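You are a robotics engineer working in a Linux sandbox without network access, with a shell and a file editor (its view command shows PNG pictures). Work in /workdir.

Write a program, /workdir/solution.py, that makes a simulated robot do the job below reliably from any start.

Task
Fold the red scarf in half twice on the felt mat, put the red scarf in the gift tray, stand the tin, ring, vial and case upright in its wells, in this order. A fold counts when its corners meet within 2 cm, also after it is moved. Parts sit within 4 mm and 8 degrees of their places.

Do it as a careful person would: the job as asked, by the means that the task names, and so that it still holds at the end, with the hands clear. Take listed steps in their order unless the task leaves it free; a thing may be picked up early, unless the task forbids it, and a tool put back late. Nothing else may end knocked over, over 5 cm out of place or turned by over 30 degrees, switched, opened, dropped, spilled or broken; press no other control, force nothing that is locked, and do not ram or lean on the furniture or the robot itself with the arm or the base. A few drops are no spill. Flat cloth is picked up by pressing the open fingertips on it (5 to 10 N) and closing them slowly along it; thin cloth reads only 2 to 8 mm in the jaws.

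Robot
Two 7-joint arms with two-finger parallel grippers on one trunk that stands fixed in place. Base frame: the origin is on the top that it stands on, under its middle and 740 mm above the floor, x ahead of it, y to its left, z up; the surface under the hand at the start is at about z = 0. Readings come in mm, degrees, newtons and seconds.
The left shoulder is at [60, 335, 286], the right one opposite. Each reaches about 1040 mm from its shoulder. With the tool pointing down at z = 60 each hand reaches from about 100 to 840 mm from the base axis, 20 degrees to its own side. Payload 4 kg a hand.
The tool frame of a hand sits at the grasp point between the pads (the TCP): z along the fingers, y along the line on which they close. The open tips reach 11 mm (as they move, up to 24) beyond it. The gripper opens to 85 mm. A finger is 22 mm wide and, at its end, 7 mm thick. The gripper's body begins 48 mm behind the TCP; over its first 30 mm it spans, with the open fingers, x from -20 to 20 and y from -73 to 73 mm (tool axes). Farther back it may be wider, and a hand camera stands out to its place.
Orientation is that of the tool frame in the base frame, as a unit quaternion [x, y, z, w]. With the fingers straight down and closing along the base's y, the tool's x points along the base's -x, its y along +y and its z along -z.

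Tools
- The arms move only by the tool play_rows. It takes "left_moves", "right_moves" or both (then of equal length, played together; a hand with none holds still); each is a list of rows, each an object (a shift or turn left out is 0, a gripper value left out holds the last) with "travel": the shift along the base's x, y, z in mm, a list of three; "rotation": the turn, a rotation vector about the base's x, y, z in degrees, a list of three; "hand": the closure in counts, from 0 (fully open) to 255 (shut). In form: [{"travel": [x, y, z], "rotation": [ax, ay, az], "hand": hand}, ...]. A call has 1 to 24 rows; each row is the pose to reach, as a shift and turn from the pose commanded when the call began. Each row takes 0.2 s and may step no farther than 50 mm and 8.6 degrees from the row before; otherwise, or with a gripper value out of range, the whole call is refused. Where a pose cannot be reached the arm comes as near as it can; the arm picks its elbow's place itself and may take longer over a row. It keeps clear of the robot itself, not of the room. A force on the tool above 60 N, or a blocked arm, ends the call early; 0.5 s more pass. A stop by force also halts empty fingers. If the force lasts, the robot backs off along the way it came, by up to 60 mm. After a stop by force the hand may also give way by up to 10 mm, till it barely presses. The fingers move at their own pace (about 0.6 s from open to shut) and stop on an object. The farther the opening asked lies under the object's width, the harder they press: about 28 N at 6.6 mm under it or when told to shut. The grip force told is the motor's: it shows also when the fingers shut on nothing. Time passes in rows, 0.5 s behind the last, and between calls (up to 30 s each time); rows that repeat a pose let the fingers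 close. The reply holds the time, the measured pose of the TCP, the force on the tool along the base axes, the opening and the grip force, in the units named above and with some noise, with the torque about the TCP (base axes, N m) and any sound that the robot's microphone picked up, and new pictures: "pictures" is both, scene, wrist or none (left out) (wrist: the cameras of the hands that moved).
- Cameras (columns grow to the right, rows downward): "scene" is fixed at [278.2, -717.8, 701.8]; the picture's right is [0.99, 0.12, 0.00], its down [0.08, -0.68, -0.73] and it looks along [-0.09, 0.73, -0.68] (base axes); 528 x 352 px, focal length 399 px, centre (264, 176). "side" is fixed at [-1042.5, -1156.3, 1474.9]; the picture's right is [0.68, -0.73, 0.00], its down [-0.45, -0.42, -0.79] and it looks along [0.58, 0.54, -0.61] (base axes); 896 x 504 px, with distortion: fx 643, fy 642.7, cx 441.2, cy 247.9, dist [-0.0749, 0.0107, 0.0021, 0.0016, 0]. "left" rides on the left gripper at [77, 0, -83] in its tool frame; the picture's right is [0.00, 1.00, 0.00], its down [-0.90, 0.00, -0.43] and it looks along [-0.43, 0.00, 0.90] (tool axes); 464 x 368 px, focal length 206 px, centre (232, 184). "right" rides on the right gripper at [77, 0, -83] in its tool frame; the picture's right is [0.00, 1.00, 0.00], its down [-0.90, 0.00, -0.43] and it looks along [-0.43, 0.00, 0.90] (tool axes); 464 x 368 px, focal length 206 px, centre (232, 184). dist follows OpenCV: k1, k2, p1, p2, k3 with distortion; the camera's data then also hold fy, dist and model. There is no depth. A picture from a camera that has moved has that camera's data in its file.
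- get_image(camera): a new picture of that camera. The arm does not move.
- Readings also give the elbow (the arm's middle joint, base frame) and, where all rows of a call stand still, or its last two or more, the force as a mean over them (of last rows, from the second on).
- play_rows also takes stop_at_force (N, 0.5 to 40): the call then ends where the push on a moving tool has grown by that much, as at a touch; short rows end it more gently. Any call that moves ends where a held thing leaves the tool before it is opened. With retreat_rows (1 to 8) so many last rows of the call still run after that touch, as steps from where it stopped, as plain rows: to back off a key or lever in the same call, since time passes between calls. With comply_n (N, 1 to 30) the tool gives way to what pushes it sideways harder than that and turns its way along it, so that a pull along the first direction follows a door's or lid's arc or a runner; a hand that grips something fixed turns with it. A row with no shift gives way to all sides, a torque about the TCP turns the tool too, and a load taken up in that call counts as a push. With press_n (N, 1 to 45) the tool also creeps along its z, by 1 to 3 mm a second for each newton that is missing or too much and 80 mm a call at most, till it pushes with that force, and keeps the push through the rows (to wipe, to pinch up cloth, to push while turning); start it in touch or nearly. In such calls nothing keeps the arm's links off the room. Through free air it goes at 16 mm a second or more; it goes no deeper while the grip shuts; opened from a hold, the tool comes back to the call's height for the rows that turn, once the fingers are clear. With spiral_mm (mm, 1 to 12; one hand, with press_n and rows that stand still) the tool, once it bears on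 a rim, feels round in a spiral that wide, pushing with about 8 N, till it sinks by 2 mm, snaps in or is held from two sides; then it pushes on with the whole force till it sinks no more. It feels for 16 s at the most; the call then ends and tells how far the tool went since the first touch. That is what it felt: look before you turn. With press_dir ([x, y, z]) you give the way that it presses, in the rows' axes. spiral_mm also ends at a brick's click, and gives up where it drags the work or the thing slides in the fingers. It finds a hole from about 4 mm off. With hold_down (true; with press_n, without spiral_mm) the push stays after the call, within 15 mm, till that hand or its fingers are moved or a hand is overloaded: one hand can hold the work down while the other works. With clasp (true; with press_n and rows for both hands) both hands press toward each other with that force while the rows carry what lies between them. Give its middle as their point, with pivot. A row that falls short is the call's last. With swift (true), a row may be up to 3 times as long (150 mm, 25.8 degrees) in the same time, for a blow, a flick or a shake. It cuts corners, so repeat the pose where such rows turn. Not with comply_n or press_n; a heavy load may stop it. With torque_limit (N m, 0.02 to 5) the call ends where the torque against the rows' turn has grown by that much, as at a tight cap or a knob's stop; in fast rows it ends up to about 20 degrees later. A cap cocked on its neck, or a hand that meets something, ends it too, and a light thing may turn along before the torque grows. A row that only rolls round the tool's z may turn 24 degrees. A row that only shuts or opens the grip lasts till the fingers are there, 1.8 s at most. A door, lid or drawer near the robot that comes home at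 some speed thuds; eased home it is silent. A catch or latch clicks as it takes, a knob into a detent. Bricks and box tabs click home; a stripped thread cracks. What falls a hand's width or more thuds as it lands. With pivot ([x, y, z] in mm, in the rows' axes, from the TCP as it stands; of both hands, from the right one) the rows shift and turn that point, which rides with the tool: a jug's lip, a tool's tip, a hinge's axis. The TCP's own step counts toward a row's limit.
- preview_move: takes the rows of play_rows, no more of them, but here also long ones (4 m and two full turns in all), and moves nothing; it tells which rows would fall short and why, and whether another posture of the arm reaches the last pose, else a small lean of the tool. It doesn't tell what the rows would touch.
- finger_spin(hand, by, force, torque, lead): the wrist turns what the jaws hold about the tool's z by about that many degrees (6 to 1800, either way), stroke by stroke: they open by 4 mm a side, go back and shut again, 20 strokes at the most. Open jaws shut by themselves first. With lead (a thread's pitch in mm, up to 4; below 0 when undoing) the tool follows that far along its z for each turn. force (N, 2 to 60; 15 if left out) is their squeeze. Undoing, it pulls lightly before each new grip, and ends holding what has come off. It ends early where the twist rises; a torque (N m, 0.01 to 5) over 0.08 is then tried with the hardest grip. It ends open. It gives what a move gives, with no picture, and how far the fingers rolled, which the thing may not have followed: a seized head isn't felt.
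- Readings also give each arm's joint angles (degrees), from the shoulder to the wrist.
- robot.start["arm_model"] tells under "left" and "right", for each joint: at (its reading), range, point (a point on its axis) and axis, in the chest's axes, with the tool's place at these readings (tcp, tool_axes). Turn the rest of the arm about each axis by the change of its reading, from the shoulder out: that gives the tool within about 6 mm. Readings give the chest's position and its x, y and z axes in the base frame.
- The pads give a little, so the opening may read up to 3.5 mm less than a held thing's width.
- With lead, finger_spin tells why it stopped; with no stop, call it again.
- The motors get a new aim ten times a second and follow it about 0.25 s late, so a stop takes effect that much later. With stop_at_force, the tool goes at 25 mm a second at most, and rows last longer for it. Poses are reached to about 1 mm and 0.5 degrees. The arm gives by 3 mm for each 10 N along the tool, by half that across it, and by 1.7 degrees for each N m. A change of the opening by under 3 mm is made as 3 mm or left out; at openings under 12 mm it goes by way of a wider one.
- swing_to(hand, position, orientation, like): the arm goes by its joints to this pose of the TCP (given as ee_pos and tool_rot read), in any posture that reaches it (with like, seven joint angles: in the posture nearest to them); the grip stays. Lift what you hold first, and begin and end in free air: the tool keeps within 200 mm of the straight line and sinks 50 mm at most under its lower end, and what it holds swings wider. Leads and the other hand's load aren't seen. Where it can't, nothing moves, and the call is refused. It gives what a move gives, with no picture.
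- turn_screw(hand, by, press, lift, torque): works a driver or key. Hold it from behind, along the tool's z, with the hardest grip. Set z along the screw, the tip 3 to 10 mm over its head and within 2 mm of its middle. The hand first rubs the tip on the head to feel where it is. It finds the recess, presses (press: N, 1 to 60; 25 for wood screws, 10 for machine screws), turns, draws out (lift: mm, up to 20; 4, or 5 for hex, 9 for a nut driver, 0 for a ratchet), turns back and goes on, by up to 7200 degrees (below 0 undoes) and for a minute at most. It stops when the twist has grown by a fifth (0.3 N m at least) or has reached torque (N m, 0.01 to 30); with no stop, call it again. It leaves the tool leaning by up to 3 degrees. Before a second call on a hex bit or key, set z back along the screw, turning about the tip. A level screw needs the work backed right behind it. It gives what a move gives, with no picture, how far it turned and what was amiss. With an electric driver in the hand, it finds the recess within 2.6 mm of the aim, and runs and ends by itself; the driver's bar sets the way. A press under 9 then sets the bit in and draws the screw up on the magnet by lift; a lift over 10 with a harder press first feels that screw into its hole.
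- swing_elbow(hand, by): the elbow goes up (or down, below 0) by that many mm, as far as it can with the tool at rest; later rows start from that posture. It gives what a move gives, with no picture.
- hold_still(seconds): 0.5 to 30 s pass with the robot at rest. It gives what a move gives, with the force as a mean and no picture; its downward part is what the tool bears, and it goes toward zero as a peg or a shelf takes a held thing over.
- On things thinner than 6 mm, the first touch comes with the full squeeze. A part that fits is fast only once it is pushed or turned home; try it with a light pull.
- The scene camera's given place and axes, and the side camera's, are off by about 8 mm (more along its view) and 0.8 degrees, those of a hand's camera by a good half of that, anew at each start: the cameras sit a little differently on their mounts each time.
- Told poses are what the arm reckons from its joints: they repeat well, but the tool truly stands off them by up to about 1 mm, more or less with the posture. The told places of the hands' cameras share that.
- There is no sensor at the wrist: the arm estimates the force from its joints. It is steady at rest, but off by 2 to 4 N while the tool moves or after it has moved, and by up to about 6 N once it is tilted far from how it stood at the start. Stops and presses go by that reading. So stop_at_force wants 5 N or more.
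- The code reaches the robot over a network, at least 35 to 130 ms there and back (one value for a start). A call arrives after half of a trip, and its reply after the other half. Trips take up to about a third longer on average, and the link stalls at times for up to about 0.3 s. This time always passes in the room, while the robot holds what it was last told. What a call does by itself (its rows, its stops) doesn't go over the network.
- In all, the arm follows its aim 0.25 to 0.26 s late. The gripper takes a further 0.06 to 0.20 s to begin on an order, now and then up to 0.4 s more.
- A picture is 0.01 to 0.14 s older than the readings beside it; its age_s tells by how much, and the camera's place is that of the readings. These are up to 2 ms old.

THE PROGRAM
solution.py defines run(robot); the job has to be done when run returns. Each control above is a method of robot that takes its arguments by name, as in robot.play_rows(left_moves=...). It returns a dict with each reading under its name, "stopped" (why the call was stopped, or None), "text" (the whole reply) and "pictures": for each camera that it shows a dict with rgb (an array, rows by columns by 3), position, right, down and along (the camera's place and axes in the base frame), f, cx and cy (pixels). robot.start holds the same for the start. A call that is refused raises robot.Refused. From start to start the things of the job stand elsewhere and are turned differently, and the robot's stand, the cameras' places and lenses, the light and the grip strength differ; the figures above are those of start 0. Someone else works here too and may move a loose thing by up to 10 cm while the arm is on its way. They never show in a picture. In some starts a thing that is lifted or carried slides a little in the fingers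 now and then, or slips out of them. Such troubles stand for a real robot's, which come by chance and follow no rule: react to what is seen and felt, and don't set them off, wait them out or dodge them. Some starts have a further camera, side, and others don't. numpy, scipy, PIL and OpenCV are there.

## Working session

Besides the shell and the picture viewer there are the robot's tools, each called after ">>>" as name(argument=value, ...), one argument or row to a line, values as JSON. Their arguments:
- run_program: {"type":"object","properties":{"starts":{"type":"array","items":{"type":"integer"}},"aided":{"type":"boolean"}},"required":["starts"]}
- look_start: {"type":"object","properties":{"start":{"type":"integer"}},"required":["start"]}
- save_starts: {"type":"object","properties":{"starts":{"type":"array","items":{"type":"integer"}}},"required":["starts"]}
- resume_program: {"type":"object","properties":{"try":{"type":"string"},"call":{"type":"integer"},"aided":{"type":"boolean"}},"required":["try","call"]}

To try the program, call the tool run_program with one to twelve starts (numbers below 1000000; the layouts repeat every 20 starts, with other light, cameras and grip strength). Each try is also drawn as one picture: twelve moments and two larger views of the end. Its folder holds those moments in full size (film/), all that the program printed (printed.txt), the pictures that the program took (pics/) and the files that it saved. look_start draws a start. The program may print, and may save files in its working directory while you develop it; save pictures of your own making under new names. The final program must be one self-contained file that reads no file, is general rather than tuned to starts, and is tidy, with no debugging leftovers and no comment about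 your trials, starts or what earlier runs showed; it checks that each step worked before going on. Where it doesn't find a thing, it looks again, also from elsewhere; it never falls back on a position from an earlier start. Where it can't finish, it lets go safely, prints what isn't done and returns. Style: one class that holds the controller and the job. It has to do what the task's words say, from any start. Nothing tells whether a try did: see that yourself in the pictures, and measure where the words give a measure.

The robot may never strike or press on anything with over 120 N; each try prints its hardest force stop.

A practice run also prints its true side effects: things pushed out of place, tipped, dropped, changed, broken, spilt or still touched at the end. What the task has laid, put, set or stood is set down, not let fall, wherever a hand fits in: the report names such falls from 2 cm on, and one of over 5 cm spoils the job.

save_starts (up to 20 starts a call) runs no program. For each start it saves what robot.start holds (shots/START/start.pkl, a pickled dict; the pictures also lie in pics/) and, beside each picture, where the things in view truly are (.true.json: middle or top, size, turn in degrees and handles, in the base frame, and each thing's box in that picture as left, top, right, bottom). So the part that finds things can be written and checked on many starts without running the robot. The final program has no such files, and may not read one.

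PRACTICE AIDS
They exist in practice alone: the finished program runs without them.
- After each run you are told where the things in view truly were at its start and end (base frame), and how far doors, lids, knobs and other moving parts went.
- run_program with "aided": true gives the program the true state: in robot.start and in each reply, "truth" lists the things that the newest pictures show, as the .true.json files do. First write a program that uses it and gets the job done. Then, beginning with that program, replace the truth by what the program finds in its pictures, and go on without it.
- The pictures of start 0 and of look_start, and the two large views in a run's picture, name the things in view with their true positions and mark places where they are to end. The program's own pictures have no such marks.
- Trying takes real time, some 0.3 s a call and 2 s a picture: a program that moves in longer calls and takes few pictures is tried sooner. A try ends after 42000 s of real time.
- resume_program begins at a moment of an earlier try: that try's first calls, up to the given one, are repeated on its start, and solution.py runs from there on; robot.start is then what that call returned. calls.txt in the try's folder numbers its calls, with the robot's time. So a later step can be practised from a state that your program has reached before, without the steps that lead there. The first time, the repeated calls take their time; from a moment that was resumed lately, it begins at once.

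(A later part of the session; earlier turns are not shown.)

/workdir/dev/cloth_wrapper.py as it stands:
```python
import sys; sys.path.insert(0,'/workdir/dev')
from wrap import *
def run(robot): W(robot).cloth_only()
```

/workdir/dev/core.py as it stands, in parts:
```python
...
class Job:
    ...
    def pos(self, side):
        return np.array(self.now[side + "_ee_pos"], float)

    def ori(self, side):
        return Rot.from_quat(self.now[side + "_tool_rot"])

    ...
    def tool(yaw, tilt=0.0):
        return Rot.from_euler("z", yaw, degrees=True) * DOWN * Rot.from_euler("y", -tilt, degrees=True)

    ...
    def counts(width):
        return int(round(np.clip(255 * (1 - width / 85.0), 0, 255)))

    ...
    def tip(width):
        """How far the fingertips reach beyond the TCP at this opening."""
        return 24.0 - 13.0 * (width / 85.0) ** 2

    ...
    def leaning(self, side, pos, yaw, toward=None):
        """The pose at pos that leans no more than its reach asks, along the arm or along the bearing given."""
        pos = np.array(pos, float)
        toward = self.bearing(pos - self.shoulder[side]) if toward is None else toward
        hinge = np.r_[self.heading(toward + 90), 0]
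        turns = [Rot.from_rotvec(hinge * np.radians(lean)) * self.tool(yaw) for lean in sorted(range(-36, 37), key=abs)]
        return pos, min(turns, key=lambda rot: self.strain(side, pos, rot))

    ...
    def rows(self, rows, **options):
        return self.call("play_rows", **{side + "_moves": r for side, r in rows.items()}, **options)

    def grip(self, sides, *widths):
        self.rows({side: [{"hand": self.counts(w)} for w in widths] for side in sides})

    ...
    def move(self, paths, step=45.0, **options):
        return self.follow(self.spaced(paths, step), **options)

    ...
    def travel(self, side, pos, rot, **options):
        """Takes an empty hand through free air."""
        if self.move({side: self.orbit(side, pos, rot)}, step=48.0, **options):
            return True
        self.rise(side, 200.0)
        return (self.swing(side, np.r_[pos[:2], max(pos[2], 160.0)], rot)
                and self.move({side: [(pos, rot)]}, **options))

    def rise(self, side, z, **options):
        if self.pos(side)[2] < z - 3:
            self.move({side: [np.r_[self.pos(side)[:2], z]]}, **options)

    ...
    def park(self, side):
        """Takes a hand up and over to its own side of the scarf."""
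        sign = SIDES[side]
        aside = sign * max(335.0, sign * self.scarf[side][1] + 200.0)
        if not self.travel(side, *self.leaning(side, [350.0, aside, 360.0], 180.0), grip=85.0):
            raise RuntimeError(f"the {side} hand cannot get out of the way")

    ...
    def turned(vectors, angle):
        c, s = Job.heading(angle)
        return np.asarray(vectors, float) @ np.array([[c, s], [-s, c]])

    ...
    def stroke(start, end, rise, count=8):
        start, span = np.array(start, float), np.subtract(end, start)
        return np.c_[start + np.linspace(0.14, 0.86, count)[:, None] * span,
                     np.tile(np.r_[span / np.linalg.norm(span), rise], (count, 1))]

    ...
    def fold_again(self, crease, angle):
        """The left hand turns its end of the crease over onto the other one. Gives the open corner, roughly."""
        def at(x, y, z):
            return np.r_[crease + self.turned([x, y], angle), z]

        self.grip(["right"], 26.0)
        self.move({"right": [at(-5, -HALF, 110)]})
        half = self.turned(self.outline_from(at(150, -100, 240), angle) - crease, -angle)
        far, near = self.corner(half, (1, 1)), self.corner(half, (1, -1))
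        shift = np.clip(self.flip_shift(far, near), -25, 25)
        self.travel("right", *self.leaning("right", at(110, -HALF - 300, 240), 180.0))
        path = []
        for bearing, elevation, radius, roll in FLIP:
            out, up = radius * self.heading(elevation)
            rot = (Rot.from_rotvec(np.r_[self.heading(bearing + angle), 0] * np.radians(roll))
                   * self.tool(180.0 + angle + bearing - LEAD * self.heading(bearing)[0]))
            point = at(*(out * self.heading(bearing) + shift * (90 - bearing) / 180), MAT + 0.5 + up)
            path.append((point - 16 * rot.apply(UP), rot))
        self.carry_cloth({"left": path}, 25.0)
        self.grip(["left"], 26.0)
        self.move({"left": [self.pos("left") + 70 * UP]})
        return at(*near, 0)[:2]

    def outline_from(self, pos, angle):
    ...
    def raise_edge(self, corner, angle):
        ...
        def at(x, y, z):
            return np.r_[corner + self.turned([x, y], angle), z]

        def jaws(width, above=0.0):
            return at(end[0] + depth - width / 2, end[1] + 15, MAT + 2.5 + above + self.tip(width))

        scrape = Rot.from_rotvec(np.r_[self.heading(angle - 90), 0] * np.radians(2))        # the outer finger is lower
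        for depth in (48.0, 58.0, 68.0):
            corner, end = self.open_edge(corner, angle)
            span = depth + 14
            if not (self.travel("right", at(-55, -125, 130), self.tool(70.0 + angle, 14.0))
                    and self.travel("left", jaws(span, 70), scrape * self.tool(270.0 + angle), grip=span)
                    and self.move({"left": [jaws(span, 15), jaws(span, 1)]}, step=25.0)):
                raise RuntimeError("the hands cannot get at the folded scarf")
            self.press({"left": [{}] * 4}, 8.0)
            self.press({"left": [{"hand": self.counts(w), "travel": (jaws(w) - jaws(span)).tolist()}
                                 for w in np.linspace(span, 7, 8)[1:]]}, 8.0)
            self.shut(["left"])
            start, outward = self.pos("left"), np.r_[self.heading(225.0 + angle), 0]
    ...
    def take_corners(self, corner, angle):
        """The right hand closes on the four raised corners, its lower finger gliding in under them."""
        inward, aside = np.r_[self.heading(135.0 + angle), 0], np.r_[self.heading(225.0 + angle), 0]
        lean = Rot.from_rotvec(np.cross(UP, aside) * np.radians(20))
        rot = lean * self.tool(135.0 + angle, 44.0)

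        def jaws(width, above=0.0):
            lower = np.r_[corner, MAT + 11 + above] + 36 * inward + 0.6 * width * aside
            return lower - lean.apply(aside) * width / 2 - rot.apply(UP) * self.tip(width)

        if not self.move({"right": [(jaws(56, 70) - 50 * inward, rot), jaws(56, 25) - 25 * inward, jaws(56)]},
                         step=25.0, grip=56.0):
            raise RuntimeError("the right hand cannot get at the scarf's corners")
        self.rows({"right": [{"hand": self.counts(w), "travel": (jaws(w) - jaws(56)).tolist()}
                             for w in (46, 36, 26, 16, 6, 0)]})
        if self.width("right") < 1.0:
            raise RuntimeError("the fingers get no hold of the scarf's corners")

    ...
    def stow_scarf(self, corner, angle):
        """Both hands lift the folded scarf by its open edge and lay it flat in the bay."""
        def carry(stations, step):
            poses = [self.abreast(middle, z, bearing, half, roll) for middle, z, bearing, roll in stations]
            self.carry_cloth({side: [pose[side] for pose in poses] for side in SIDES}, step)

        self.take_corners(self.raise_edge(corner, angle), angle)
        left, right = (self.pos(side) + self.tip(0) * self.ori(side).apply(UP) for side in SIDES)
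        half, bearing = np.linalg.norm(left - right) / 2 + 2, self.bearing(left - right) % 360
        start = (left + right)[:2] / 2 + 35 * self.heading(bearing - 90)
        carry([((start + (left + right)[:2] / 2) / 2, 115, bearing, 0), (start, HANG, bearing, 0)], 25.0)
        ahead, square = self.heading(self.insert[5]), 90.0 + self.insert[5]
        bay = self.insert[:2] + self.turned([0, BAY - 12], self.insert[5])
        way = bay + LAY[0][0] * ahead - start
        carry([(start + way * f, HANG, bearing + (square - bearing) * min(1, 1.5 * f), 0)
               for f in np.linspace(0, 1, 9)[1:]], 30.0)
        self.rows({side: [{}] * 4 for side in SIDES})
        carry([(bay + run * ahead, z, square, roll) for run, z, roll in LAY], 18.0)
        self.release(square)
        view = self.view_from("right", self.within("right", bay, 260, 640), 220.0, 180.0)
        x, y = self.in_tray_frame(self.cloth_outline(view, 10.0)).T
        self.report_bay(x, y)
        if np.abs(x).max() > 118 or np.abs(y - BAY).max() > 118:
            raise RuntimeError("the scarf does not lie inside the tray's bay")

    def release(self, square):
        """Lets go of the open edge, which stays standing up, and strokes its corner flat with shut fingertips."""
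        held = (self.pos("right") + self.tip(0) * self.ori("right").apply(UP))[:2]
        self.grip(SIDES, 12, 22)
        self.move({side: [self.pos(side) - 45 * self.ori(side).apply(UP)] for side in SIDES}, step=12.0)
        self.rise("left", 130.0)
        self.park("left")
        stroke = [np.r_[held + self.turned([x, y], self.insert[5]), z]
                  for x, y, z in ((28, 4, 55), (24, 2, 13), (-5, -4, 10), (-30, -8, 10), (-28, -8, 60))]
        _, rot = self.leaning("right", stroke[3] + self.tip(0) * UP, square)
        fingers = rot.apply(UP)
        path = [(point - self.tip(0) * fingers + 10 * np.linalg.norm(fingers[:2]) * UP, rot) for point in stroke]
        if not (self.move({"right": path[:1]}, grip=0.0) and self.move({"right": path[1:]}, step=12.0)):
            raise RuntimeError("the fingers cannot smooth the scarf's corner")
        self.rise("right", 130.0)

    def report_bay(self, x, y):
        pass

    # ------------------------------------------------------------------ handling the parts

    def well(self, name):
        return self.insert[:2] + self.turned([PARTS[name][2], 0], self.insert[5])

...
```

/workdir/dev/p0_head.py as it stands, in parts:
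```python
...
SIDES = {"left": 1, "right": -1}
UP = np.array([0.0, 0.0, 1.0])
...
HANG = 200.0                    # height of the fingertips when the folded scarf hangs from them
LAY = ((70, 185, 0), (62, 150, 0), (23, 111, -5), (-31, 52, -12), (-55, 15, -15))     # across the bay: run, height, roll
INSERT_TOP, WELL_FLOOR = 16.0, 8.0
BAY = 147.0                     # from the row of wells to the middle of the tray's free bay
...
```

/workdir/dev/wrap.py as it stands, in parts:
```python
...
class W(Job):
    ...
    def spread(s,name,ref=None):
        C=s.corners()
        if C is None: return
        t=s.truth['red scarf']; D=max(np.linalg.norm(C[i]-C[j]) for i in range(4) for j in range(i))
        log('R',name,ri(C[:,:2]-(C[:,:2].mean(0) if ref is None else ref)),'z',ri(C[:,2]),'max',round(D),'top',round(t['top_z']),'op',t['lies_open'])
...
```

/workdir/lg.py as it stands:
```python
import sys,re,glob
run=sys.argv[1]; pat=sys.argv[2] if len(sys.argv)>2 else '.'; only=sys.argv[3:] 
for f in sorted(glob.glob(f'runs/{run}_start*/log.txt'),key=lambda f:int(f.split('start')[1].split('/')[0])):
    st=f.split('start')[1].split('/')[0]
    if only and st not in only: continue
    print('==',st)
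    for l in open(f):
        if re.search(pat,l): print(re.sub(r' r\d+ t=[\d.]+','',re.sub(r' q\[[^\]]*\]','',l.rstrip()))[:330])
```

```bash
cd /workdir && python3 - <<'EOF'
import re
p=open('dev/p3_cloth.py').read()
p=p.replace('''        self.grip(["left"], 26.0)
        self.move({"left": [self.pos("left") + 70 * UP]})
        return at(*near, 0)[:2]
''','''        self.rows({"left": [{"hand": self.counts(12), "travel": [*self.turned([-5, 0], angle), 0]}] * 2})
        self.move({"left": [self.pos("left") + 12 * UP]}, step=6.0)     # opening wide down here would push the top layer
        self.grip(["left"], 22.0)
        self.move({"left": [self.pos("left") + 60 * UP]}, step=20.0)
        return at(*near, 0)[:2]
''')
p=p.replace('self.travel("right", at(-55, -125, 130), self.tool(70.0 + angle, 14.0))','self.travel("right", at(-10, -130, 130), self.tool(110.0 + angle, 10.0))')
p=p.replace('+ 36 * inward + 0.6 * width * aside','+ 32 * inward + 0.6 * width * aside')
p=p.replace('''[(jaws(56, 70) - 50 * inward, rot), jaws(56, 25) - 25 * inward, jaws(56)]},
                         step=25.0, grip=56.0)''','''[(jaws(66, 70) - 50 * inward, rot), jaws(66, 25) - 25 * inward, jaws(66)]},
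                         step=25.0, grip=66.0)''')
p=p.replace('''(jaws(w) - jaws(56)).tolist()}
                             for w in (46, 36''','''(jaws(w) - jaws(66)).tolist()}
                             for w in (56, 46, 36''')
p=p.replace('self.turned([0, BAY - 12], self.insert[5])','self.turned([0, BAY + 2], self.insert[5])')
i=p.index('    def release(self'); j=p.index('    def report_bay')
p=p[:i]+'''    def release(self, square):
        """Lets go of the open edge and combs it down, away from the rest: it would stay standing up."""
        def shifted(point, x, y, z):
            return point + np.r_[self.turned([x, y], self.insert[5]), z]

        for side in SIDES:
            if side == "right":
                self.move({side: [shifted(self.pos(side), -5, -9, 0)]}, step=6.0)
            start, held = self.pos(side), (self.pos(side) + self.tip(0) * self.ori(side).apply(UP)) * (1, 1, 0)
            self.grip([side], 12, 22)
            self.move({side: [shifted(start, x, 0, z) for x, z in ((-18, 4), (-22, 25), (-10, 60), (20, 110))]}, step=12.0)
        self.park("left")
        self.pat([shifted(held, *place) for place in ((12, 0, 55), (5, -5, 40), (-23, -14, 9), (-23, -14, 60))], square)

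    def pat(self, stroke, square):
        _, rot = self.leaning("right", stroke[2] + self.tip(0) * UP, square)
        fingers = rot.apply(UP)
        path = [(point - self.tip(0) * fingers + 10 * np.linalg.norm(fingers[:2]) * UP, rot) for point in stroke]
        if not (self.move({"right": path[:1]}, grip=0.0) and self.move({"right": path[1:]}, step=12.0)):
            raise RuntimeError("the fingers cannot smooth the scarf's corner")
        self.rise("right", 130.0)

'''+p[j:]
open('dev/p3_cloth.py','w').write(p)
h=open('dev/p0_head.py').read()
h=h.replace('LAY = ((70, 185, 0), (62, 150, 0), (23, 111, -5), (-31, 52, -12), (-55, 15, -15))','LAY = ((80, 185, 0), (72, 150, 0), (33, 111, -5), (-21, 52, -12), (-45, 15, -15))')
open('dev/p0_head.py','w').write(h)
w=open('dev/wrap.py').read()
w=w.replace("    def report_bay(","    def pat(s,*a):\n        s.rows({'right':[{}]},pictures='wrist'); s.spread('combed'); super().pat(*a)\n    def report_bay(")
open('dev/wrap.py','w').write(w)
EOF
python3 dev/build.py; cp dev/cloth_wrapper.py solution.py; cat cl.sh; grep -n "scrape" dev/core.py
```

```text
python3 lg.py $1 '^R (var|ridge|pinch|lay1|flip|lifted|held|laid|bay|tray|FAIL)' | sed 's/ op 0.*//; s/^R //; s/RuntimeError: //; s/ g \[.*//' | awk '/^==/{printf "\n%s",$2; next} /^(var|pinch|lay1)/{$1=""; printf "%s;",$0; next} /^ridge/{printf " %s%s",substr($2,1,1),$3; next} /^bay/{printf " %s",$0; next} {printf "\n   %s",$0}'; echo
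754:        scrape = Rot.from_rotvec(np.r_[self.heading(angle - 90), 0] * np.radians(2))        # the outer finger is lower
759:                    and self.travel("left", jaws(span, 70), scrape * self.tool(270.0 + angle), grip=span)
```

>>> run_program(
  starts=[81,82,83,84,85,86,87,89,92,94,96,98],
  aided=true,
)

```text
start 81: the program ran to its end; ended at 182 s after 81 calls; force stops 0; side effects: none; picture: runs/185_start81/film.png
truly, at the start (base frame, mm): red scarf middle [400.0, 353.0, 3.0], its own corners [[220.0, 533.0, 3.0], [220.0, 173.0, 3.0], [580.0, 173.0, 3.0], [580.0, 533.0, 3.0]], 100% lying open; felt mat top [460.0, 373.0, 3.0], turned 90.0 degrees; gift tray top [292.0, -37.0, 4.0], turned 90.0 degrees; hair pin tin middle [217.0, -318.0, 13.0], turned 50.0 degrees; wooden scarf ring middle [302.0, -301.0, 13.0], turned -33.0 degrees; glitter vial middle [503.0, -315.0, 21.0], turned 85.0 degrees; brooch case middle [396.0, -309.0, 15.0], turned -169.0 degrees; gift tray middle [292.0, -77.0, 15.0], turned -90.0 degrees; small wicker basket middle [566.0, -109.0, 20.0], turned -74.0 degrees
truly, at the end (base frame, mm): red scarf middle [283.0, -43.0, 11.0], its own corners [[208.0, -124.0, 17.0], [203.0, -124.0, 5.0], [203.0, -120.0, 5.0], [202.0, -111.0, 9.0]], 20% lying open; felt mat top [460.0, 373.0, 3.0], turned 90.0 degrees; gift tray top [292.0, -37.0, 4.0], turned 90.0 degrees; hair pin tin middle [217.0, -318.0, 13.0], turned 50.0 degrees; wooden scarf ring middle [302.0, -301.0, 13.0], turned -33.0 degrees; glitter vial middle [503.0, -315.0, 21.0], turned 85.0 degrees; brooch case middle [396.0, -309.0, 15.0], turned -169.0 degrees; gift tray middle [292.0, -77.0, 15.0], turned -90.0 degrees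; small wicker basket middle [566.0, -109.0, 20.0], turned -74.0 degrees; folded teal t-shirt middle [345.0, 768.0, 31.0], turned -89.0 degrees; folded teal t-shirt middle [355.0, 772.0, 10.0], turned -91.0 degrees

start 82: the program ran to its end; ended at 175 s after 81 calls; force stops 0; side effects: none; picture: runs/185_start82/film.png
truly, at the start (base frame, mm): red scarf middle [400.0, 153.0, 3.0], its own corners [[220.0, 333.0, 3.0], [220.0, -27.0, 3.0], [580.0, -27.0, 3.0], [580.0, 333.0, 3.0]], 100% lying open; felt mat top [460.0, 173.0, 3.0], turned 90.0 degrees; gift tray top [292.0, -238.0, 4.0], turned 90.0 degrees; hair pin tin middle [545.0, -533.0, 13.0], turned -57.0 degrees; wooden scarf ring middle [162.0, -542.0, 13.0], turned -142.0 degrees; glitter vial middle [369.0, -502.0, 21.0], turned 82.0 degrees; brooch case middle [301.0, -531.0, 15.0], turned -171.0 degrees; small wicker basket middle [531.0, -291.0, 20.0], turned -88.0 degrees; bare hair stick middle [232.0, -647.0, 22.0], turned -90.0 degrees; gift tray middle [292.0, -278.0, 15.0], turned -90.0 degrees; hair stick pattern card middle [619.0, -845.0, 133.0], turned -90.0 degrees; bare hair stick middle [232.0, -685.0, 22.0], turned -90.0 degrees; stick rest middle [210.0, -685.0, 11.0], turned -90.0 degrees; bare hair stick middle [232.0, -723.0, 22.0], turned -90.0 degrees
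truly, at the end (base frame, mm): red scarf middle [286.0, -238.0, 12.0], its own corners [[225.0, -325.0, 26.0], [216.0, -318.0, 19.0], [214.0, -314.0, 29.0], [220.0, -314.0, 23.0]], 21% lying open; felt mat top [460.0, 173.0, 3.0], turned 90.0 degrees; gift tray top [292.0, -237.0, 4.0], turned 90.0 degrees; hair pin tin middle [545.0, -533.0, 13.0], turned -57.0 degrees; wooden scarf ring middle [162.0, -542.0, 13.0], turned -142.0 degrees; glitter vial middle [369.0, -502.0, 21.0], turned 82.0 degrees; brooch case middle [301.0, -531.0, 15.0], turned -171.0 degrees; gift tray middle [292.0, -277.0, 15.0], turned -90.0 degrees; small wicker basket middle [532.0, -287.0, 20.0], turned -89.0 degrees; folded teal t-shirt middle [345.0, 568.0, 31.0], turned -89.0 degrees; folded teal t-shirt middle [355.0, 572.0, 10.0], turned -91.0 degrees

start 83: the program ran to its end; ended at 186 s after 81 calls; force stops 0; side effects: none; picture: runs/185_start83/film.png
truly, at the start (base frame, mm): red scarf middle [400.0, 353.0, 3.0], its own corners [[220.0, 533.0, 3.0], [220.0, 173.0, 3.0], [580.0, 173.0, 3.0], [580.0, 533.0, 3.0]], 100% lying open; felt mat top [460.0, 373.0, 3.0], turned 90.0 degrees; gift tray top [292.0, -38.0, 4.0], turned 90.0 degrees; hair pin tin middle [21.0, -241.0, 13.0], turned 1.0 degrees; wooden scarf ring middle [322.0, -288.0, 13.0], turned 91.0 degrees; glitter vial middle [374.0, -270.0, 21.0], turned -58.0 degrees; brooch case middle [108.0, -138.0, 15.0], turned 102.0 degrees; small wicker basket middle [523.0, -125.0, 20.0], turned -90.0 degrees; gift tray middle [292.0, -78.0, 15.0], turned -90.0 degrees; bare hair stick middle [232.0, -447.0, 22.0], turned -90.0 degrees; bare hair stick middle [232.0, -485.0, 22.0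], turned -90.0 degrees; stick rest middle [210.0, -485.0, 11.0], turned -90.0 degrees
truly, at the end (base frame, mm): red scarf middle [295.0, -39.0, 11.0], its own corners [[213.0, -123.0, 19.0], [221.0, -115.0, 6.0], [220.0, -126.0, 7.0], [213.0, -114.0, 12.0]], 21% lying open; felt mat top [460.0, 373.0, 3.0], turned 90.0 degrees; gift tray top [292.0, -38.0, 4.0], turned 90.0 degrees; hair pin tin middle [21.0, -241.0, 13.0], turned 1.0 degrees; wooden scarf ring middle [322.0, -288.0, 13.0], turned 91.0 degrees; glitter vial middle [374.0, -270.0, 21.0], turned -58.0 degrees; brooch case middle [108.0, -138.0, 15.0], turned 102.0 degrees; gift tray middle [292.0, -78.0, 15.0], turned -90.0 degrees; small wicker basket middle [523.0, -125.0, 20.0], turned -90.0 degrees; folded teal t-shirt middle [345.0, 768.0, 31.0], turned -89.0 degrees; folded teal t-shirt middle [355.0, 772.0, 10.0], turned -91.0 degrees

start 84: the program ran to its end; ended at 183 s after 82 calls; force stops 0; side effects: none; picture: runs/185_start84/film.png
truly, at the start (base frame, mm): red scarf middle [400.0, 53.0, 3.0], its own corners [[220.0, 233.0, 3.0], [220.0, -127.0, 3.0], [580.0, -127.0, 3.0], [580.0, 233.0, 3.0]], 100% lying open; felt mat top [460.0, 73.0, 3.0], turned 90.0 degrees; gift tray top [292.0, -337.0, 4.0], turned 90.0 degrees; hair pin tin middle [566.0, -609.0, 13.0], turned 148.0 degrees; wooden scarf ring middle [144.0, -638.0, 13.0], turned 179.0 degrees; glitter vial middle [202.0, -559.0, 21.0], turned -104.0 degrees; brooch case middle [487.0, -625.0, 15.0], turned 161.0 degrees; bare hair stick middle [232.0, -746.0, 22.0], turned -90.0 degrees; bare hair stick middle [232.0, -784.0, 22.0], turned -90.0 degrees; stick rest middle [210.0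, -785.0, 11.0], turned -90.0 degrees; bare hair stick middle [232.0, -822.0, 22.0], turned -90.0 degrees; pearl bead middle [210.0, -930.0, 11.0], turned -90.0 degrees; spacer bead middle [160.0, -930.0, 8.0], turned -90.0 degrees; pearl bead middle [260.0, -930.0, 11.0], turned -90.0 degrees; gift tray middle [292.0, -377.0, 15.0], turned -90.0 degrees
truly, at the end (base frame, mm): red scarf middle [286.0, -340.0, 14.0], its own corners [[222.0, -425.0, 22.0], [211.0, -417.0, 14.0], [209.0, -414.0, 26.0], [214.0, -415.0, 24.0]], 20% lying open; felt mat top [460.0, 73.0, 3.0], turned 90.0 degrees; gift tray top [292.0, -337.0, 4.0], turned 90.0 degrees; hair pin tin middle [566.0, -609.0, 13.0], turned 148.0 degrees; wooden scarf ring middle [144.0, -638.0, 13.0], turned 179.0 degrees; glitter vial middle [202.0, -559.0, 21.0], turned -104.0 degrees; brooch case middle [487.0, -625.0, 15.0], turned 161.0 degrees; gift tray middle [292.0, -377.0, 15.0], turned -90.0 degrees; small wicker basket middle [498.0, -390.0, 20.0], turned -91.0 degrees; folded teal t-shirt middle [345.0, 468.0, 31.0], turned -89.0 degrees; folded teal t-shirt middle [355.0, 472.0, 10.0], turned -91.0 degrees

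start 85: the program ran to its end; ended at 158 s after 71 calls; force stops 0; side effects: none; picture: runs/185_start85/film.png
truly, at the start (base frame, mm): red scarf middle [400.0, 353.0, 3.0], its own corners [[220.0, 533.0, 3.0], [220.0, 173.0, 3.0], [580.0, 173.0, 3.0], [580.0, 533.0, 3.0]], 100% lying open; felt mat top [460.0, 373.0, 3.0], turned 90.0 degrees; gift tray top [292.0, -37.0, 4.0], turned 90.0 degrees; hair pin tin middle [571.0, -369.0, 13.0], turned -5.0 degrees; wooden scarf ring middle [125.0, -100.0, 13.0], turned -146.0 degrees; glitter vial middle [258.0, -361.0, 21.0], turned -35.0 degrees; brooch case middle [419.0, -350.0, 15.0], turned 14.0 degrees; small wicker basket middle [527.0, -110.0, 20.0], turned -92.0 degrees; gift tray middle [292.0, -77.0, 15.0], turned -90.0 degrees; bare hair stick middle [232.0, -446.0, 22.0], turned -90.0 degrees; bare hair stick middle [232.0, -484.0, 22.0], turned -90.0 degrees; stick rest middle [210.0, -485.0, 11.0], turned -90.0 degrees
truly, at the end (base frame, mm): red scarf middle [381.0, 234.0, 11.0], its own corners [[485.0, 175.0, 6.0], [446.0, 151.0, 4.0], [452.0, 149.0, 5.0], [465.0, 168.0, 5.0]], 21% lying open; felt mat top [460.0, 373.0, 3.0], turned 90.0 degrees; gift tray top [292.0, -37.0, 4.0], turned 90.0 degrees; hair pin tin middle [571.0, -369.0, 13.0], turned -5.0 degrees; wooden scarf ring middle [125.0, -100.0, 13.0], turned -146.0 degrees; glitter vial middle [258.0, -361.0, 21.0], turned -35.0 degrees; brooch case middle [419.0, -350.0, 15.0], turned 14.0 degrees; small wicker basket middle [527.0, -105.0, 20.0], turned -92.0 degrees; gift tray middle [292.0, -77.0, 15.0], turned -90.0 degrees
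the fingers get no hold of the scarf's corners

start 86: the program ran to its end; ended at 175 s after 81 calls; force stops 0; side effects: none; picture: runs/185_start86/film.png
truly, at the start (base frame, mm): red scarf middle [400.0, -47.0, 3.0], its own corners [[220.0, 133.0, 3.0], [220.0, -227.0, 3.0], [580.0, -227.0, 3.0], [580.0, 133.0, 3.0]], 100% lying open; felt mat top [460.0, -27.0, 3.0], turned 90.0 degrees; gift tray top [292.0, -438.0, 4.0], turned 90.0 degrees; hair pin tin middle [269.0, -767.0, 13.0], turned 86.0 degrees; wooden scarf ring middle [412.0, -722.0, 13.0], turned 141.0 degrees; glitter vial middle [91.0, -730.0, 21.0], turned -140.0 degrees; brooch case middle [123.0, -661.0, 15.0], turned 90.0 degrees; bare hair stick middle [232.0, -847.0, 22.0], turned -90.0 degrees; bare hair stick middle [232.0, -885.0, 22.0], turned -90.0 degrees; stick rest middle [210.0, -885.0, 11.0], turned -90.0 degrees; bare hair stick middle [232.0, -923.0, 22.0], turned -90.0 degrees; spacer bead middle [160.0, -1030.0, 8.0], turned -90.0 degrees; pearl bead middle [210.0, -1030.0, 11.0], turned -90.0 degrees; pearl bead middle [260.0, -1030.0, 11.0], turned -90.0 degrees; bead tray middle [210.0, -1130.0, 5.0], turned -90.0 degrees; gift tray middle [292.0, -478.0, 15.0], turned -90.0 degrees
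truly, at the end (base frame, mm): red scarf middle [292.0, -440.0, 11.0], its own corners [[216.0, -521.0, 20.0], [223.0, -519.0, 11.0], [228.0, -526.0, 13.0], [219.0, -519.0, 15.0]], 20% lying open; felt mat top [460.0, -27.0, 3.0], turned 90.0 degrees; gift tray top [292.0, -438.0, 4.0], turned 90.0 degrees; hair pin tin middle [269.0, -767.0, 13.0], turned 86.0 degrees; wooden scarf ring middle [412.0, -722.0, 13.0], turned 141.0 degrees; glitter vial middle [91.0, -730.0, 21.0], turned -140.0 degrees; brooch case middle [123.0, -661.0, 15.0], turned 90.0 degrees; gift tray middle [292.0, -478.0, 15.0], turned -90.0 degrees; small wicker basket middle [496.0, -487.0, 20.0], turned -90.0 degrees; folded teal t-shirt middle [345.0, 368.0, 31.0], turned -89.0 degrees; folded teal t-shirt middle [355.0, 372.0, 10.0], turned -91.0 degrees

start 87: the program ran to its end; ended at 185 s after 80 calls; force stops 0; side effects: none; picture: runs/185_start87/film.png
truly, at the start (base frame, mm): red scarf middle [400.0, 353.0, 3.0], its own corners [[220.0, 533.0, 3.0], [220.0, 173.0, 3.0], [580.0, 173.0, 3.0], [580.0, 533.0, 3.0]], 100% lying open; felt mat top [460.0, 373.0, 3.0], turned 90.0 degrees; gift tray top [292.0, -37.0, 4.0], turned 90.0 degrees; hair pin tin middle [210.0, -329.0, 13.0], turned -32.0 degrees; wooden scarf ring middle [321.0, -326.0, 13.0], turned -25.0 degrees; glitter vial middle [134.0, -225.0, 21.0], turned 160.0 degrees; brooch case middle [548.0, -322.0, 15.0], turned -35.0 degrees; small wicker basket middle [529.0, -102.0, 20.0], turned -93.0 degrees; gift tray middle [292.0, -77.0, 15.0], turned -90.0 degrees; bare hair stick middle [232.0, -446.0, 22.0], turned -90.0 degrees; bare hair stick middle [232.0, -484.0,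 22.0], turned -90.0 degrees; stick rest middle [210.0, -485.0, 11.0], turned -90.0 degrees
truly, at the end (base frame, mm): red scarf middle [293.0, -44.0, 12.0], its own corners [[219.0, -124.0, 28.0], [219.0, -117.0, 19.0], [217.0, -120.0, 24.0], [217.0, -117.0, 24.0]], 20% lying open; felt mat top [460.0, 373.0, 3.0], turned 90.0 degrees; gift tray top [292.0, -37.0, 4.0], turned 90.0 degrees; hair pin tin middle [210.0, -329.0, 13.0], turned -32.0 degrees; wooden scarf ring middle [321.0, -326.0, 13.0], turned -25.0 degrees; glitter vial middle [134.0, -225.0, 21.0], turned 160.0 degrees; brooch case middle [548.0, -322.0, 15.0], turned -35.0 degrees; gift tray middle [292.0, -77.0, 15.0], turned -90.0 degrees; small wicker basket middle [531.0, -95.0, 20.0], turned -93.0 degrees; folded teal t-shirt middle [345.0, 768.0, 31.0], turned -89.0 degrees; folded teal t-shirt middle [355.0, 772.0, 10.0], turned -91.0 degrees

start 89: the program ran to its end; ended at 183 s after 80 calls; force stops 0; side effects: none; picture: runs/185_start89/film.png
truly, at the start (base frame, mm): red scarf middle [350.0, -97.0, 3.0], its own corners [[170.0, 83.0, 3.0], [170.0, -277.0, 3.0], [530.0, -277.0, 3.0], [530.0, 83.0, 3.0]], 100% lying open; felt mat top [410.0, -77.0, 3.0], turned 90.0 degrees; gift tray top [242.0, -487.0, 4.0], turned 90.0 degrees; hair pin tin middle [11.0, -748.0, 13.0], turned 102.0 degrees; wooden scarf ring middle [230.0, -786.0, 13.0], turned 177.0 degrees; glitter vial middle [86.0, -677.0, 21.0], turned -39.0 degrees; brooch case middle [464.0, -746.0, 15.0], turned -91.0 degrees; small wicker basket middle [462.0, -536.0, 20.0], turned -96.0 degrees; gift tray middle [242.0, -527.0, 15.0], turned -90.0 degrees
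truly, at the end (base frame, mm): red scarf middle [240.0, -491.0, 11.0], its own corners [[162.0, -572.0, 33.0], [173.0, -565.0, 19.0], [175.0, -573.0, 25.0], [172.0, -568.0, 23.0]], 20% lying open; felt mat top [410.0, -77.0, 3.0], turned 90.0 degrees; gift tray top [242.0, -487.0, 4.0], turned 90.0 degrees; hair pin tin middle [11.0, -748.0, 13.0], turned 102.0 degrees; wooden scarf ring middle [230.0, -786.0, 13.0], turned 177.0 degrees; glitter vial middle [86.0, -677.0, 21.0], turned -39.0 degrees; brooch case middle [464.0, -746.0, 15.0], turned -91.0 degrees; gift tray middle [242.0, -527.0, 15.0], turned -90.0 degrees; small wicker basket middle [462.0, -536.0, 20.0], turned -96.0 degrees; folded teal t-shirt middle [295.0, 318.0, 31.0], turned -89.0 degrees; folded teal t-shirt middle [305.0, 322.0, 10.0], turned -91.0 degrees; teal t-shirt middle [598.0, 402.0, 40.0], its own corners (two of the hem, then the upper outer ends) [[519.0, 397.0, 9.0], [591.0, 406.0, 9.0], [647.0, 304.0, 9.0], [543.0, 479.0, 9.0]], the middle of its top edge [682.0, 380.0, 13.0], 20% lying open; wicker basket middle [595.0, 393.0, 45.0], turned -90.0 degrees

start 92: the program ran to its end; ended at 177 s after 80 calls; force stops 0; side effects: none; picture: runs/185_start92/film.png
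truly, at the start (base frame, mm): red scarf middle [350.0, 3.0, 3.0], its own corners [[170.0, 183.0, 3.0], [170.0, -177.0, 3.0], [530.0, -177.0, 3.0], [530.0, 183.0, 3.0]], 100% lying open; felt mat top [410.0, 23.0, 3.0], turned 90.0 degrees; gift tray top [242.0, -387.0, 4.0], turned 90.0 degrees; hair pin tin middle [75.0, -614.0, 13.0], turned 163.0 degrees; wooden scarf ring middle [369.0, -690.0, 13.0], turned 30.0 degrees; glitter vial middle [469.0, -695.0, 21.0], turned -77.0 degrees; brooch case middle [290.0, -664.0, 15.0], turned -11.0 degrees; bare hair stick middle [182.0, -796.0, 22.0], turned -90.0 degrees; bare hair stick middle [182.0, -834.0, 22.0], turned -90.0 degrees; stick rest middle [160.0, -835.0, 11.0], turned -90.0 degrees; bare hair stick middle [182.0, -872.0, 22.0], turned -90.0 degrees; gift tray middle [242.0, -427.0, 15.0], turned -90.0 degrees; pearl bead middle [160.0, -980.0, 11.0], turned -90.0 degrees; pearl bead middle [210.0, -980.0, 11.0], turned -90.0 degrees; spacer bead middle [110.0, -980.0, 8.0], turned -90.0 degrees
truly, at the end (base frame, mm): red scarf middle [235.0, -394.0, 12.0], its own corners [[175.0, -479.0, 28.0], [167.0, -477.0, 9.0], [166.0, -478.0, 16.0], [172.0, -466.0, 28.0]], 20% lying open; felt mat top [410.0, 23.0, 3.0], turned 90.0 degrees; gift tray top [242.0, -387.0, 4.0], turned 90.0 degrees; hair pin tin middle [75.0, -614.0, 13.0], turned 163.0 degrees; wooden scarf ring middle [369.0, -690.0, 13.0], turned 30.0 degrees; glitter vial middle [469.0, -695.0, 21.0], turned -77.0 degrees; brooch case middle [290.0, -664.0, 15.0], turned -11.0 degrees; gift tray middle [242.0, -427.0, 15.0], turned -90.0 degrees; small wicker basket middle [457.0, -438.0, 20.0], turned -92.0 degrees; folded teal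 t-shirt middle [295.0, 418.0, 31.0], turned -89.0 degrees; folded teal t-shirt middle [305.0, 422.0, 10.0], turned -91.0 degrees; teal t-shirt middle [598.0, 502.0, 40.0], its own corners (two of the hem, then the upper outer ends) [[519.0, 497.0, 9.0], [591.0, 506.0, 9.0], [647.0, 404.0, 9.0], [543.0, 579.0, 9.0]], the middle of its top edge [682.0, 480.0, 13.0], 20% lying open; wicker basket middle [595.0, 493.0, 45.0], turned -90.0 degrees

start 94: the program ran to its end; ended at 180 s after 82 calls; force stops 0; side effects: none; picture: runs/185_start94/film.png
truly, at the start (base frame, mm): red scarf middle [400.0, 53.0, 3.0], its own corners [[220.0, 233.0, 3.0], [220.0, -127.0, 3.0], [580.0, -127.0, 3.0], [580.0, 233.0, 3.0]], 100% lying open; felt mat top [460.0, 73.0, 3.0], turned 90.0 degrees; gift tray top [292.0, -337.0, 4.0], turned 90.0 degrees; hair pin tin middle [150.0, -597.0, 13.0], turned -50.0 degrees; wooden scarf ring middle [526.0, -609.0, 13.0], turned 136.0 degrees; glitter vial middle [460.0, -618.0, 21.0], turned 139.0 degrees; brooch case middle [389.0, -598.0, 15.0], turned -114.0 degrees; gift tray middle [292.0, -377.0, 15.0], turned -90.0 degrees; small wicker basket middle [496.0, -387.0, 20.0], turned -90.0 degrees; bare hair stick middle [232.0, -746.0, 22.0], turned -90.0 degrees; bare hair stick middle [232.0, -784.0, 22.0], turned -90.0 degrees; stick rest middle [210.0, -785.0, 11.0], turned -90.0 degrees
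truly, at the end (base frame, mm): red scarf middle [282.0, -341.0, 13.0], its own corners [[220.0, -427.0, 28.0], [214.0, -427.0, 21.0], [219.0, -430.0, 29.0], [224.0, -425.0, 23.0]], 20% lying open; felt mat top [460.0, 73.0, 3.0], turned 90.0 degrees; gift tray top [292.0, -337.0, 4.0], turned 90.0 degrees; hair pin tin middle [150.0, -597.0, 13.0], turned -50.0 degrees; wooden scarf ring middle [526.0, -609.0, 13.0], turned 136.0 degrees; glitter vial middle [460.0, -618.0, 21.0], turned 139.0 degrees; brooch case middle [389.0, -598.0, 15.0], turned -114.0 degrees; gift tray middle [292.0, -377.0, 15.0], turned -90.0 degrees; small wicker basket middle [496.0, -387.0, 20.0], turned -90.0 degrees; folded teal t-shirt middle [345.0, 468.0, 31.0], turned -89.0 degrees; folded teal t-shirt middle [355.0, 472.0, 10.0], turned -91.0 degrees

start 96: the program ran to its end; ended at 181 s after 82 calls; force stops 0; side effects: none; picture: runs/185_start96/film.png
truly, at the start (base frame, mm): red scarf middle [400.0, 303.0, 3.0], its own corners [[220.0, 483.0, 3.0], [220.0, 123.0, 3.0], [580.0, 123.0, 3.0], [580.0, 483.0, 3.0]], 100% lying open; felt mat top [460.0, 323.0, 3.0], turned 90.0 degrees; gift tray top [292.0, -87.0, 4.0], turned 90.0 degrees; hair pin tin middle [237.0, -346.0, 13.0], turned -85.0 degrees; wooden scarf ring middle [433.0, -378.0, 13.0], turned 1.0 degrees; glitter vial middle [605.0, -348.0, 21.0], turned -138.0 degrees; brooch case middle [329.0, -384.0, 15.0], turned 121.0 degrees; small wicker basket middle [496.0, -137.0, 20.0], turned -90.0 degrees; gift tray middle [292.0, -127.0, 15.0], turned -90.0 degrees; bare hair stick middle [232.0, -496.0, 22.0], turned -90.0 degrees; bare hair stick middle [232.0, -534.0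, 22.0], turned -90.0 degrees; stick rest middle [210.0, -535.0, 11.0], turned -90.0 degrees; bare hair stick middle [232.0, -572.0, 22.0], turned -90.0 degrees
truly, at the end (base frame, mm): red scarf middle [286.0, -94.0, 12.0], its own corners [[216.0, -174.0, 28.0], [214.0, -172.0, 14.0], [214.0, -172.0, 25.0], [218.0, -170.0, 22.0]], 20% lying open; felt mat top [460.0, 323.0, 3.0], turned 90.0 degrees; gift tray top [292.0, -87.0, 4.0], turned 90.0 degrees; hair pin tin middle [237.0, -346.0, 13.0], turned -85.0 degrees; wooden scarf ring middle [433.0, -378.0, 13.0], turned 1.0 degrees; glitter vial middle [605.0, -348.0, 21.0], turned -138.0 degrees; brooch case middle [329.0, -384.0, 15.0], turned 121.0 degrees; gift tray middle [292.0, -127.0, 15.0], turned -90.0 degrees; small wicker basket middle [497.0, -127.0, 20.0], turned -91.0 degrees; folded teal t-shirt middle [345.0, 718.0, 31.0], turned -89.0 degrees; folded teal t-shirt middle [355.0, 722.0, 10.0], turned -91.0 degrees

start 98: the program ran to its end; ended at 184 s after 82 calls; force stops 0; side effects: none; picture: runs/185_start98/film.png
truly, at the start (base frame, mm): red scarf middle [350.0, 353.0, 3.0], its own corners [[170.0, 533.0, 3.0], [170.0, 173.0, 3.0], [530.0, 173.0, 3.0], [530.0, 533.0, 3.0]], 100% lying open; felt mat top [410.0, 373.0, 3.0], turned 90.0 degrees; gift tray top [242.0, -38.0, 4.0], turned 90.0 degrees; hair pin tin middle [373.0, -304.0, 13.0], turned -97.0 degrees; wooden scarf ring middle [189.0, -349.0, 13.0], turned 143.0 degrees; glitter vial middle [449.0, -348.0, 21.0], turned 24.0 degrees; brooch case middle [179.0, -275.0, 15.0], turned -66.0 degrees; small wicker basket middle [482.0, -86.0, 20.0], turned -90.0 degrees; gift tray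 middle [242.0, -78.0, 15.0], turned -90.0 degrees; hair stick pattern card middle [569.0, -645.0, 133.0], turned -90.0 degrees; bare hair stick middle [182.0, -447.0, 22.0], turned -90.0 degrees
truly, at the end (base frame, mm): red scarf middle [237.0, -43.0, 12.0], its own corners [[166.0, -125.0, 19.0], [162.0, -123.0, 8.0], [157.0, -119.0, 12.0], [163.0, -120.0, 13.0]], 20% lying open; felt mat top [410.0, 373.0, 3.0], turned 90.0 degrees; gift tray top [242.0, -38.0, 4.0], turned 90.0 degrees; hair pin tin middle [373.0, -304.0, 13.0], turned -97.0 degrees; wooden scarf ring middle [189.0, -349.0, 13.0], turned 143.0 degrees; glitter vial middle [449.0, -348.0, 21.0], turned 24.0 degrees; brooch case middle [179.0, -275.0, 15.0], turned -66.0 degrees; gift tray middle [242.0, -78.0, 15.0], turned -90.0 degrees; small wicker basket middle [482.0, -78.0, 20.0], turned -92.0 degrees; folded teal t-shirt middle [295.0, 768.0, 31.0], turned -89.0 degrees; folded teal t-shirt middle [305.0, 772.0, 10.0], turned -91.0 degrees
```

```bash
cd /workdir && sed -i 's/lifted|held|laid/lifted|held|laid|combed/' cl.sh && sh cl.sh 185
```

```text
81 27.4 27.8; l5.9 r3.5 [1.6, 1.6]; [157,159,159,159] d [-2,5] [0,6];
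   flip [-175,-2] [[0,0],[-3,11],[-2,5],[-8,-1]] z [4,3,4,4] max 13 top 25
   lifted 0.00 w1.9 [[-5,3],[-3,8],[-10,0],[-16,-2]] z [25,18,22,28] max 19 top 107
   lifted tip [-8,14]
   held [[26,-8],[30,1],[27,-8],[20,-11]] max 16 w 1.9 1.9 mid [-17,56,-34]
   laid [[24,-9],[31,0],[26,-8],[17,-8]] max 16 w 1.9 1.9 mid [47,-5,-23]
   combed [[4,-4],[-1,-4],[-1,0],[-2,9]] z [18,6,5,9] max 17 top 34 bay [-86,76,-91,88]
   tray [[4,-4],[-1,-4],[-1,0],[-2,9]] z [17,5,5,9] max 16 top 34
82 30.6 32.6; l8.2 r5.1 [1.5, 1.5]; [149,155,158,154] d [-5,4] [-3,4];
   flip [-177,0] [[1,1],[-4,11],[-3,6],[-1,6]] z [5,3,4,4] max 11 top 28
   lifted 0.00 w2.0 [[-18,-3],[-24,-6],[-29,-10],[-29,-4]] z [9,11,15,15] max 14 top 112
   lifted tip [-17,-3]
   held [[31,13],[26,9],[21,3],[20,8]] max 14 w 2.0 2.0 mid [-14,62,-35]
   laid [[31,13],[25,9],[20,3],[19,9]] max 16 w 2.0 2.0 mid [50,0,-23]
   combed [[8,-7],[-4,0],[-4,4],[1,4]] z [27,25,34,28] max 18 top 40 bay [-88,78,-90,95]
   tray [[6,-7],[-3,0],[-5,4],[1,4]] z [26,19,29,23] max 16 top 40
83 32.7 33.5; l5.6 r5.2 [1.6, 1.6]; [153,159,160,161] d [-8,6] [-1,5];
   flip [-174,3] [[-5,1],[-1,21],[-1,16],[-9,6]] z [4,3,4,4] max 20 top 27
   lifted 0.00 w1.9 [[-12,1],[-9,16],[-9,11],[-21,2]] z [19,10,13,20] max 21 top 116
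   lifted tip [-9,7]
   held [[26,-1],[15,10],[29,10],[15,0]] max 17 w 1.9 1.9 mid [-19,64,-33]
   laid [[24,0],[16,11],[25,10],[13,1]] max 15 w 1.9 1.9 mid [60,1,-24]
   combed [[-1,-3],[3,4],[2,-8],[-4,6]] z [21,11,12,17] max 16 top 39 bay [-82,91,-87,100]
   tray [[-4,-4],[4,4],[3,-6],[-4,6]] z [19,6,7,12] max 17 top 37
84 26.6 26.9; l19.8 r5.2 [1.6, 1.6]; [147,159,160,154] d [-7,6] [-1,5];
   flip [-177,-7] [[0,2],[-6,10],[-3,6],[-4,2]] z [4,3,4,4] max 10 top 25
   lifted 0.00 w2.0 [[-16,-6],[-17,-1],[-24,-10],[-23,-7]] z [14,13,20,18] max 13 top 118
   lifted tip [-16,-2]
   held [[28,1],[22,6],[21,-3],[22,0]] max 9 w 2.0 2.0 mid [-17,62,-34]
   laid [[27,1],[23,6],[19,-2],[20,0]] max 9 w 2.0 2.0 mid [51,-2,-22]
   combed [[8,-7],[-4,1],[-4,4],[0,2]] z [24,17,30,27] max 17 top 46 bay [-91,76,-93,88]
   tray [[8,-7],[-3,1],[-5,4],[0,3]] z [22,14,26,24] max 17 top 46
85 31.4 31.3; l8.3 r4.8 [1.6, 1.6]; [148,145,149,156] d [-8,6] [-4,6];
   flip [-168,7] [[-2,0],[-2,17],[0,12],[0,10]] z [5,4,4,5] max 17 top 27
   lifted 0.00 w2.1 [[-26,8],[-20,15],[-22,9],[-21,15]] z [4,3,3,4] max 9 top 109
   lifted tip [-21,0]
   tray [[-5,-2],[2,2],[0,-4],[2,4]] z [4,3,4,4] max 9 top 109
   FAIL the fingers get no hold of the scarf's corners
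86 27.0 24.8; l6.2 r5.6 [1.6, 1.6]; [159,159,159,160] d [-1,4] [0,3];
   flip [-173,5] [[-6,1],[-2,23],[-1,18],[-9,3]] z [3,3,4,3] max 22 top 25
   lifted 0.00 w2.0 [[-11,5],[-1,22],[-4,17],[-17,5]] z [13,7,8,15] max 25 top 101
   lifted tip [-1,12]
   held [[21,0],[21,13],[27,9],[16,1]] max 14 w 2.0 2.0 mid [-20,64,-35]
   laid [[18,3],[18,12],[23,11],[14,3]] max 12 w 2.0 2.0 mid [55,1,-25]
   combed [[0,0],[-2,2],[4,-4],[-2,3]] z [28,17,25,27] max 12 top 35 bay [-78,84,-87,99]
   tray [[-6,0],[2,2],[6,-5],[-2,2]] z [20,11,13,15] max 15 top 34
87 30.0 31.0; l6.1 r4.3 [1.6, 1.6]; [158,159,160,163] d [-5,5] [-1,5];
   flip [-172,-1] [[1,1],[1,13],[0,8],[-6,-1]] z [4,3,4,4] max 16 top 26
   lifted 0.00 w2.0 [[-8,-2],[-7,5],[-11,-2],[-13,-5]] z [17,10,15,17] max 14 top 107
   lifted tip [-9,3]
   held [[31,4],[27,10],[30,4],[28,3]] max 9 w 2.0 2.0 mid [-19,60,-37]
   laid [[31,3],[27,11],[29,5],[27,3]] max 10 w 2.0 2.0 mid [57,-4,-25]
   combed [[3,-5],[0,2],[-2,0],[-2,2]] z [33,26,30,30] max 10 top 38 bay [-82,86,-94,88]
   tray [[1,-4],[1,2],[-1,0],[-1,2]] z [28,19,24,24] max 11 top 38
89 29.5 27.1; l6.5 r6.0 [1.8, 1.8]; [148,162,161,157] d [-9,7] [1,7];
   flip [-175,0] [[-2,2],[-1,21],[-1,13],[1,10]] z [5,3,4,4] max 19 top 25
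   lifted 0.00 w2.1 [[-11,3],[-6,15],[-7,6],[-15,8]] z [16,10,13,15] max 14 top 105
   lifted tip [-8,5]
   held [[25,2],[21,12],[28,7],[19,7]] max 10 w 2.1 2.1 mid [-17,65,-35]
   laid [[24,2],[16,11],[25,7],[17,7]] max 12 w 2.1 2.1 mid [55,-1,-24]
   combed [[2,-5],[-4,3],[2,-3],[-2,4]] z [37,29,35,32] max 13 top 37 bay [-97,81,-89,92]
   tray [[-8,-2],[2,4],[4,-4],[2,2]] z [33,19,25,23] max 19 top 34
92 35.4 36.0; l5.9 r6.0 [1.4, 1.4]; [147,162,160,157] d [-10,7] [2,7];
   flip [-177,-2] [[0,0],[-1,14],[-3,7],[-5,3]] z [4,3,4,4] max 14 top 26
   lifted 0.00 w2.2 [[-8,1],[-5,10],[-7,3],[-14,0]] z [22,13,17,21] max 16 top 104
   lifted tip [-8,10]
   held [[25,-6],[23,5],[26,-2],[22,-4]] max 16 w 2.2 2.2 mid [-18,61,-37]
   laid [[21,-5],[25,6],[24,-2],[11,0]] max 16 w 2.2 2.2 mid [46,1,-24]
   combed [[6,-4],[-6,-2],[0,-4],[2,9]] z [32,9,30,32] max 27 top 35 bay [-86,79,-95,94]
   tray [[5,-4],[-3,-2],[-4,-3],[2,9]] z [28,9,16,28] max 23 top 35
94 17.7 20.9; l6.2 r7.2 [1.7, 1.7]; [159,161,160,161] d [-2,4] [1,4];
   flip [-174,1] [[-2,0],[1,19],[0,15],[-1,12]] z [4,3,4,4] max 19 top 27
   lifted 0.00 w2.0 [[-3,6],[2,15],[-1,10],[-6,11]] z [20,14,17,19] max 12 top 101
   lifted tip [-2,16]
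   held [[25,-5],[26,2],[29,-2],[25,4]] max 8 w 2.0 2.0 mid [-19,57,-39]
   laid [[22,-1],[26,4],[26,-2],[22,4]] max 7 w 2.0 2.0 mid [46,1,-24]
   combed [[2,0],[-7,0],[0,-2],[4,2]] z [31,24,34,27] max 12 top 38 bay [-88,80,-96,98]
   tray [[1,0],[-5,0],[0,-3],[5,2]] z [28,21,29,23] max 10 top 37
96 33.1 29.9; l7.8 r4.2 [1.5, 1.5]; [148,160,160,158] d [-10,6] [0,5];
   flip [-173,-2] [[0,1],[1,13],[1,8],[-4,5]] z [4,3,4,4] max 12 top 26
   lifted 0.00 w1.5 [[-9,1],[-3,10],[-5,4],[-12,4]] z [17,12,15,17] max 12 top 105
   lifted tip [-8,4]
   held [[27,1],[27,10],[27,2],[23,4]] max 9 w 1.5 1.9 mid [-16,62,-38]
   laid [[26,3],[27,11],[26,3],[23,6]] max 8 w 1.5 1.9 mid [53,-5,-24]
   combed [[4,-3],[-4,0],[-2,0],[2,3]] z [35,24,33,29] max 14 top 43 bay [-82,79,-90,90]
   tray [[0,-2],[-2,0],[-2,0],[2,2]] z [28,14,25,22] max 14 top 42
98 25.2 28.7; l3.5 r5.7 [1.7, 1.7]; [162,155,159,161] d [1,1] [-4,1];
   flip [-173,-1] [[-1,0],[-2,12],[0,10],[-1,5]] z [4,3,4,4] max 12 top 27
   lifted 0.00 w2.0 [[-7,4],[-6,7],[-12,3],[-12,5]] z [20,12,15,20] max 10 top 112
   lifted tip [-6,8]
   held [[28,1],[28,7],[24,1],[24,4]] max 7 w 2.0 2.0 mid [-17,63,-35]
   laid [[28,2],[27,8],[24,2],[24,3]] max 9 w 2.0 2.0 mid [48,-4,-23]
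   combed [[4,-3],[0,-1],[-4,3],[2,2]] z [20,10,13,14] max 12 top 38 bay [-84,76,-93,93]
   tray [[4,-3],[0,-1],[-5,3],[1,2]] z [19,8,12,13] max 13 top 38
```

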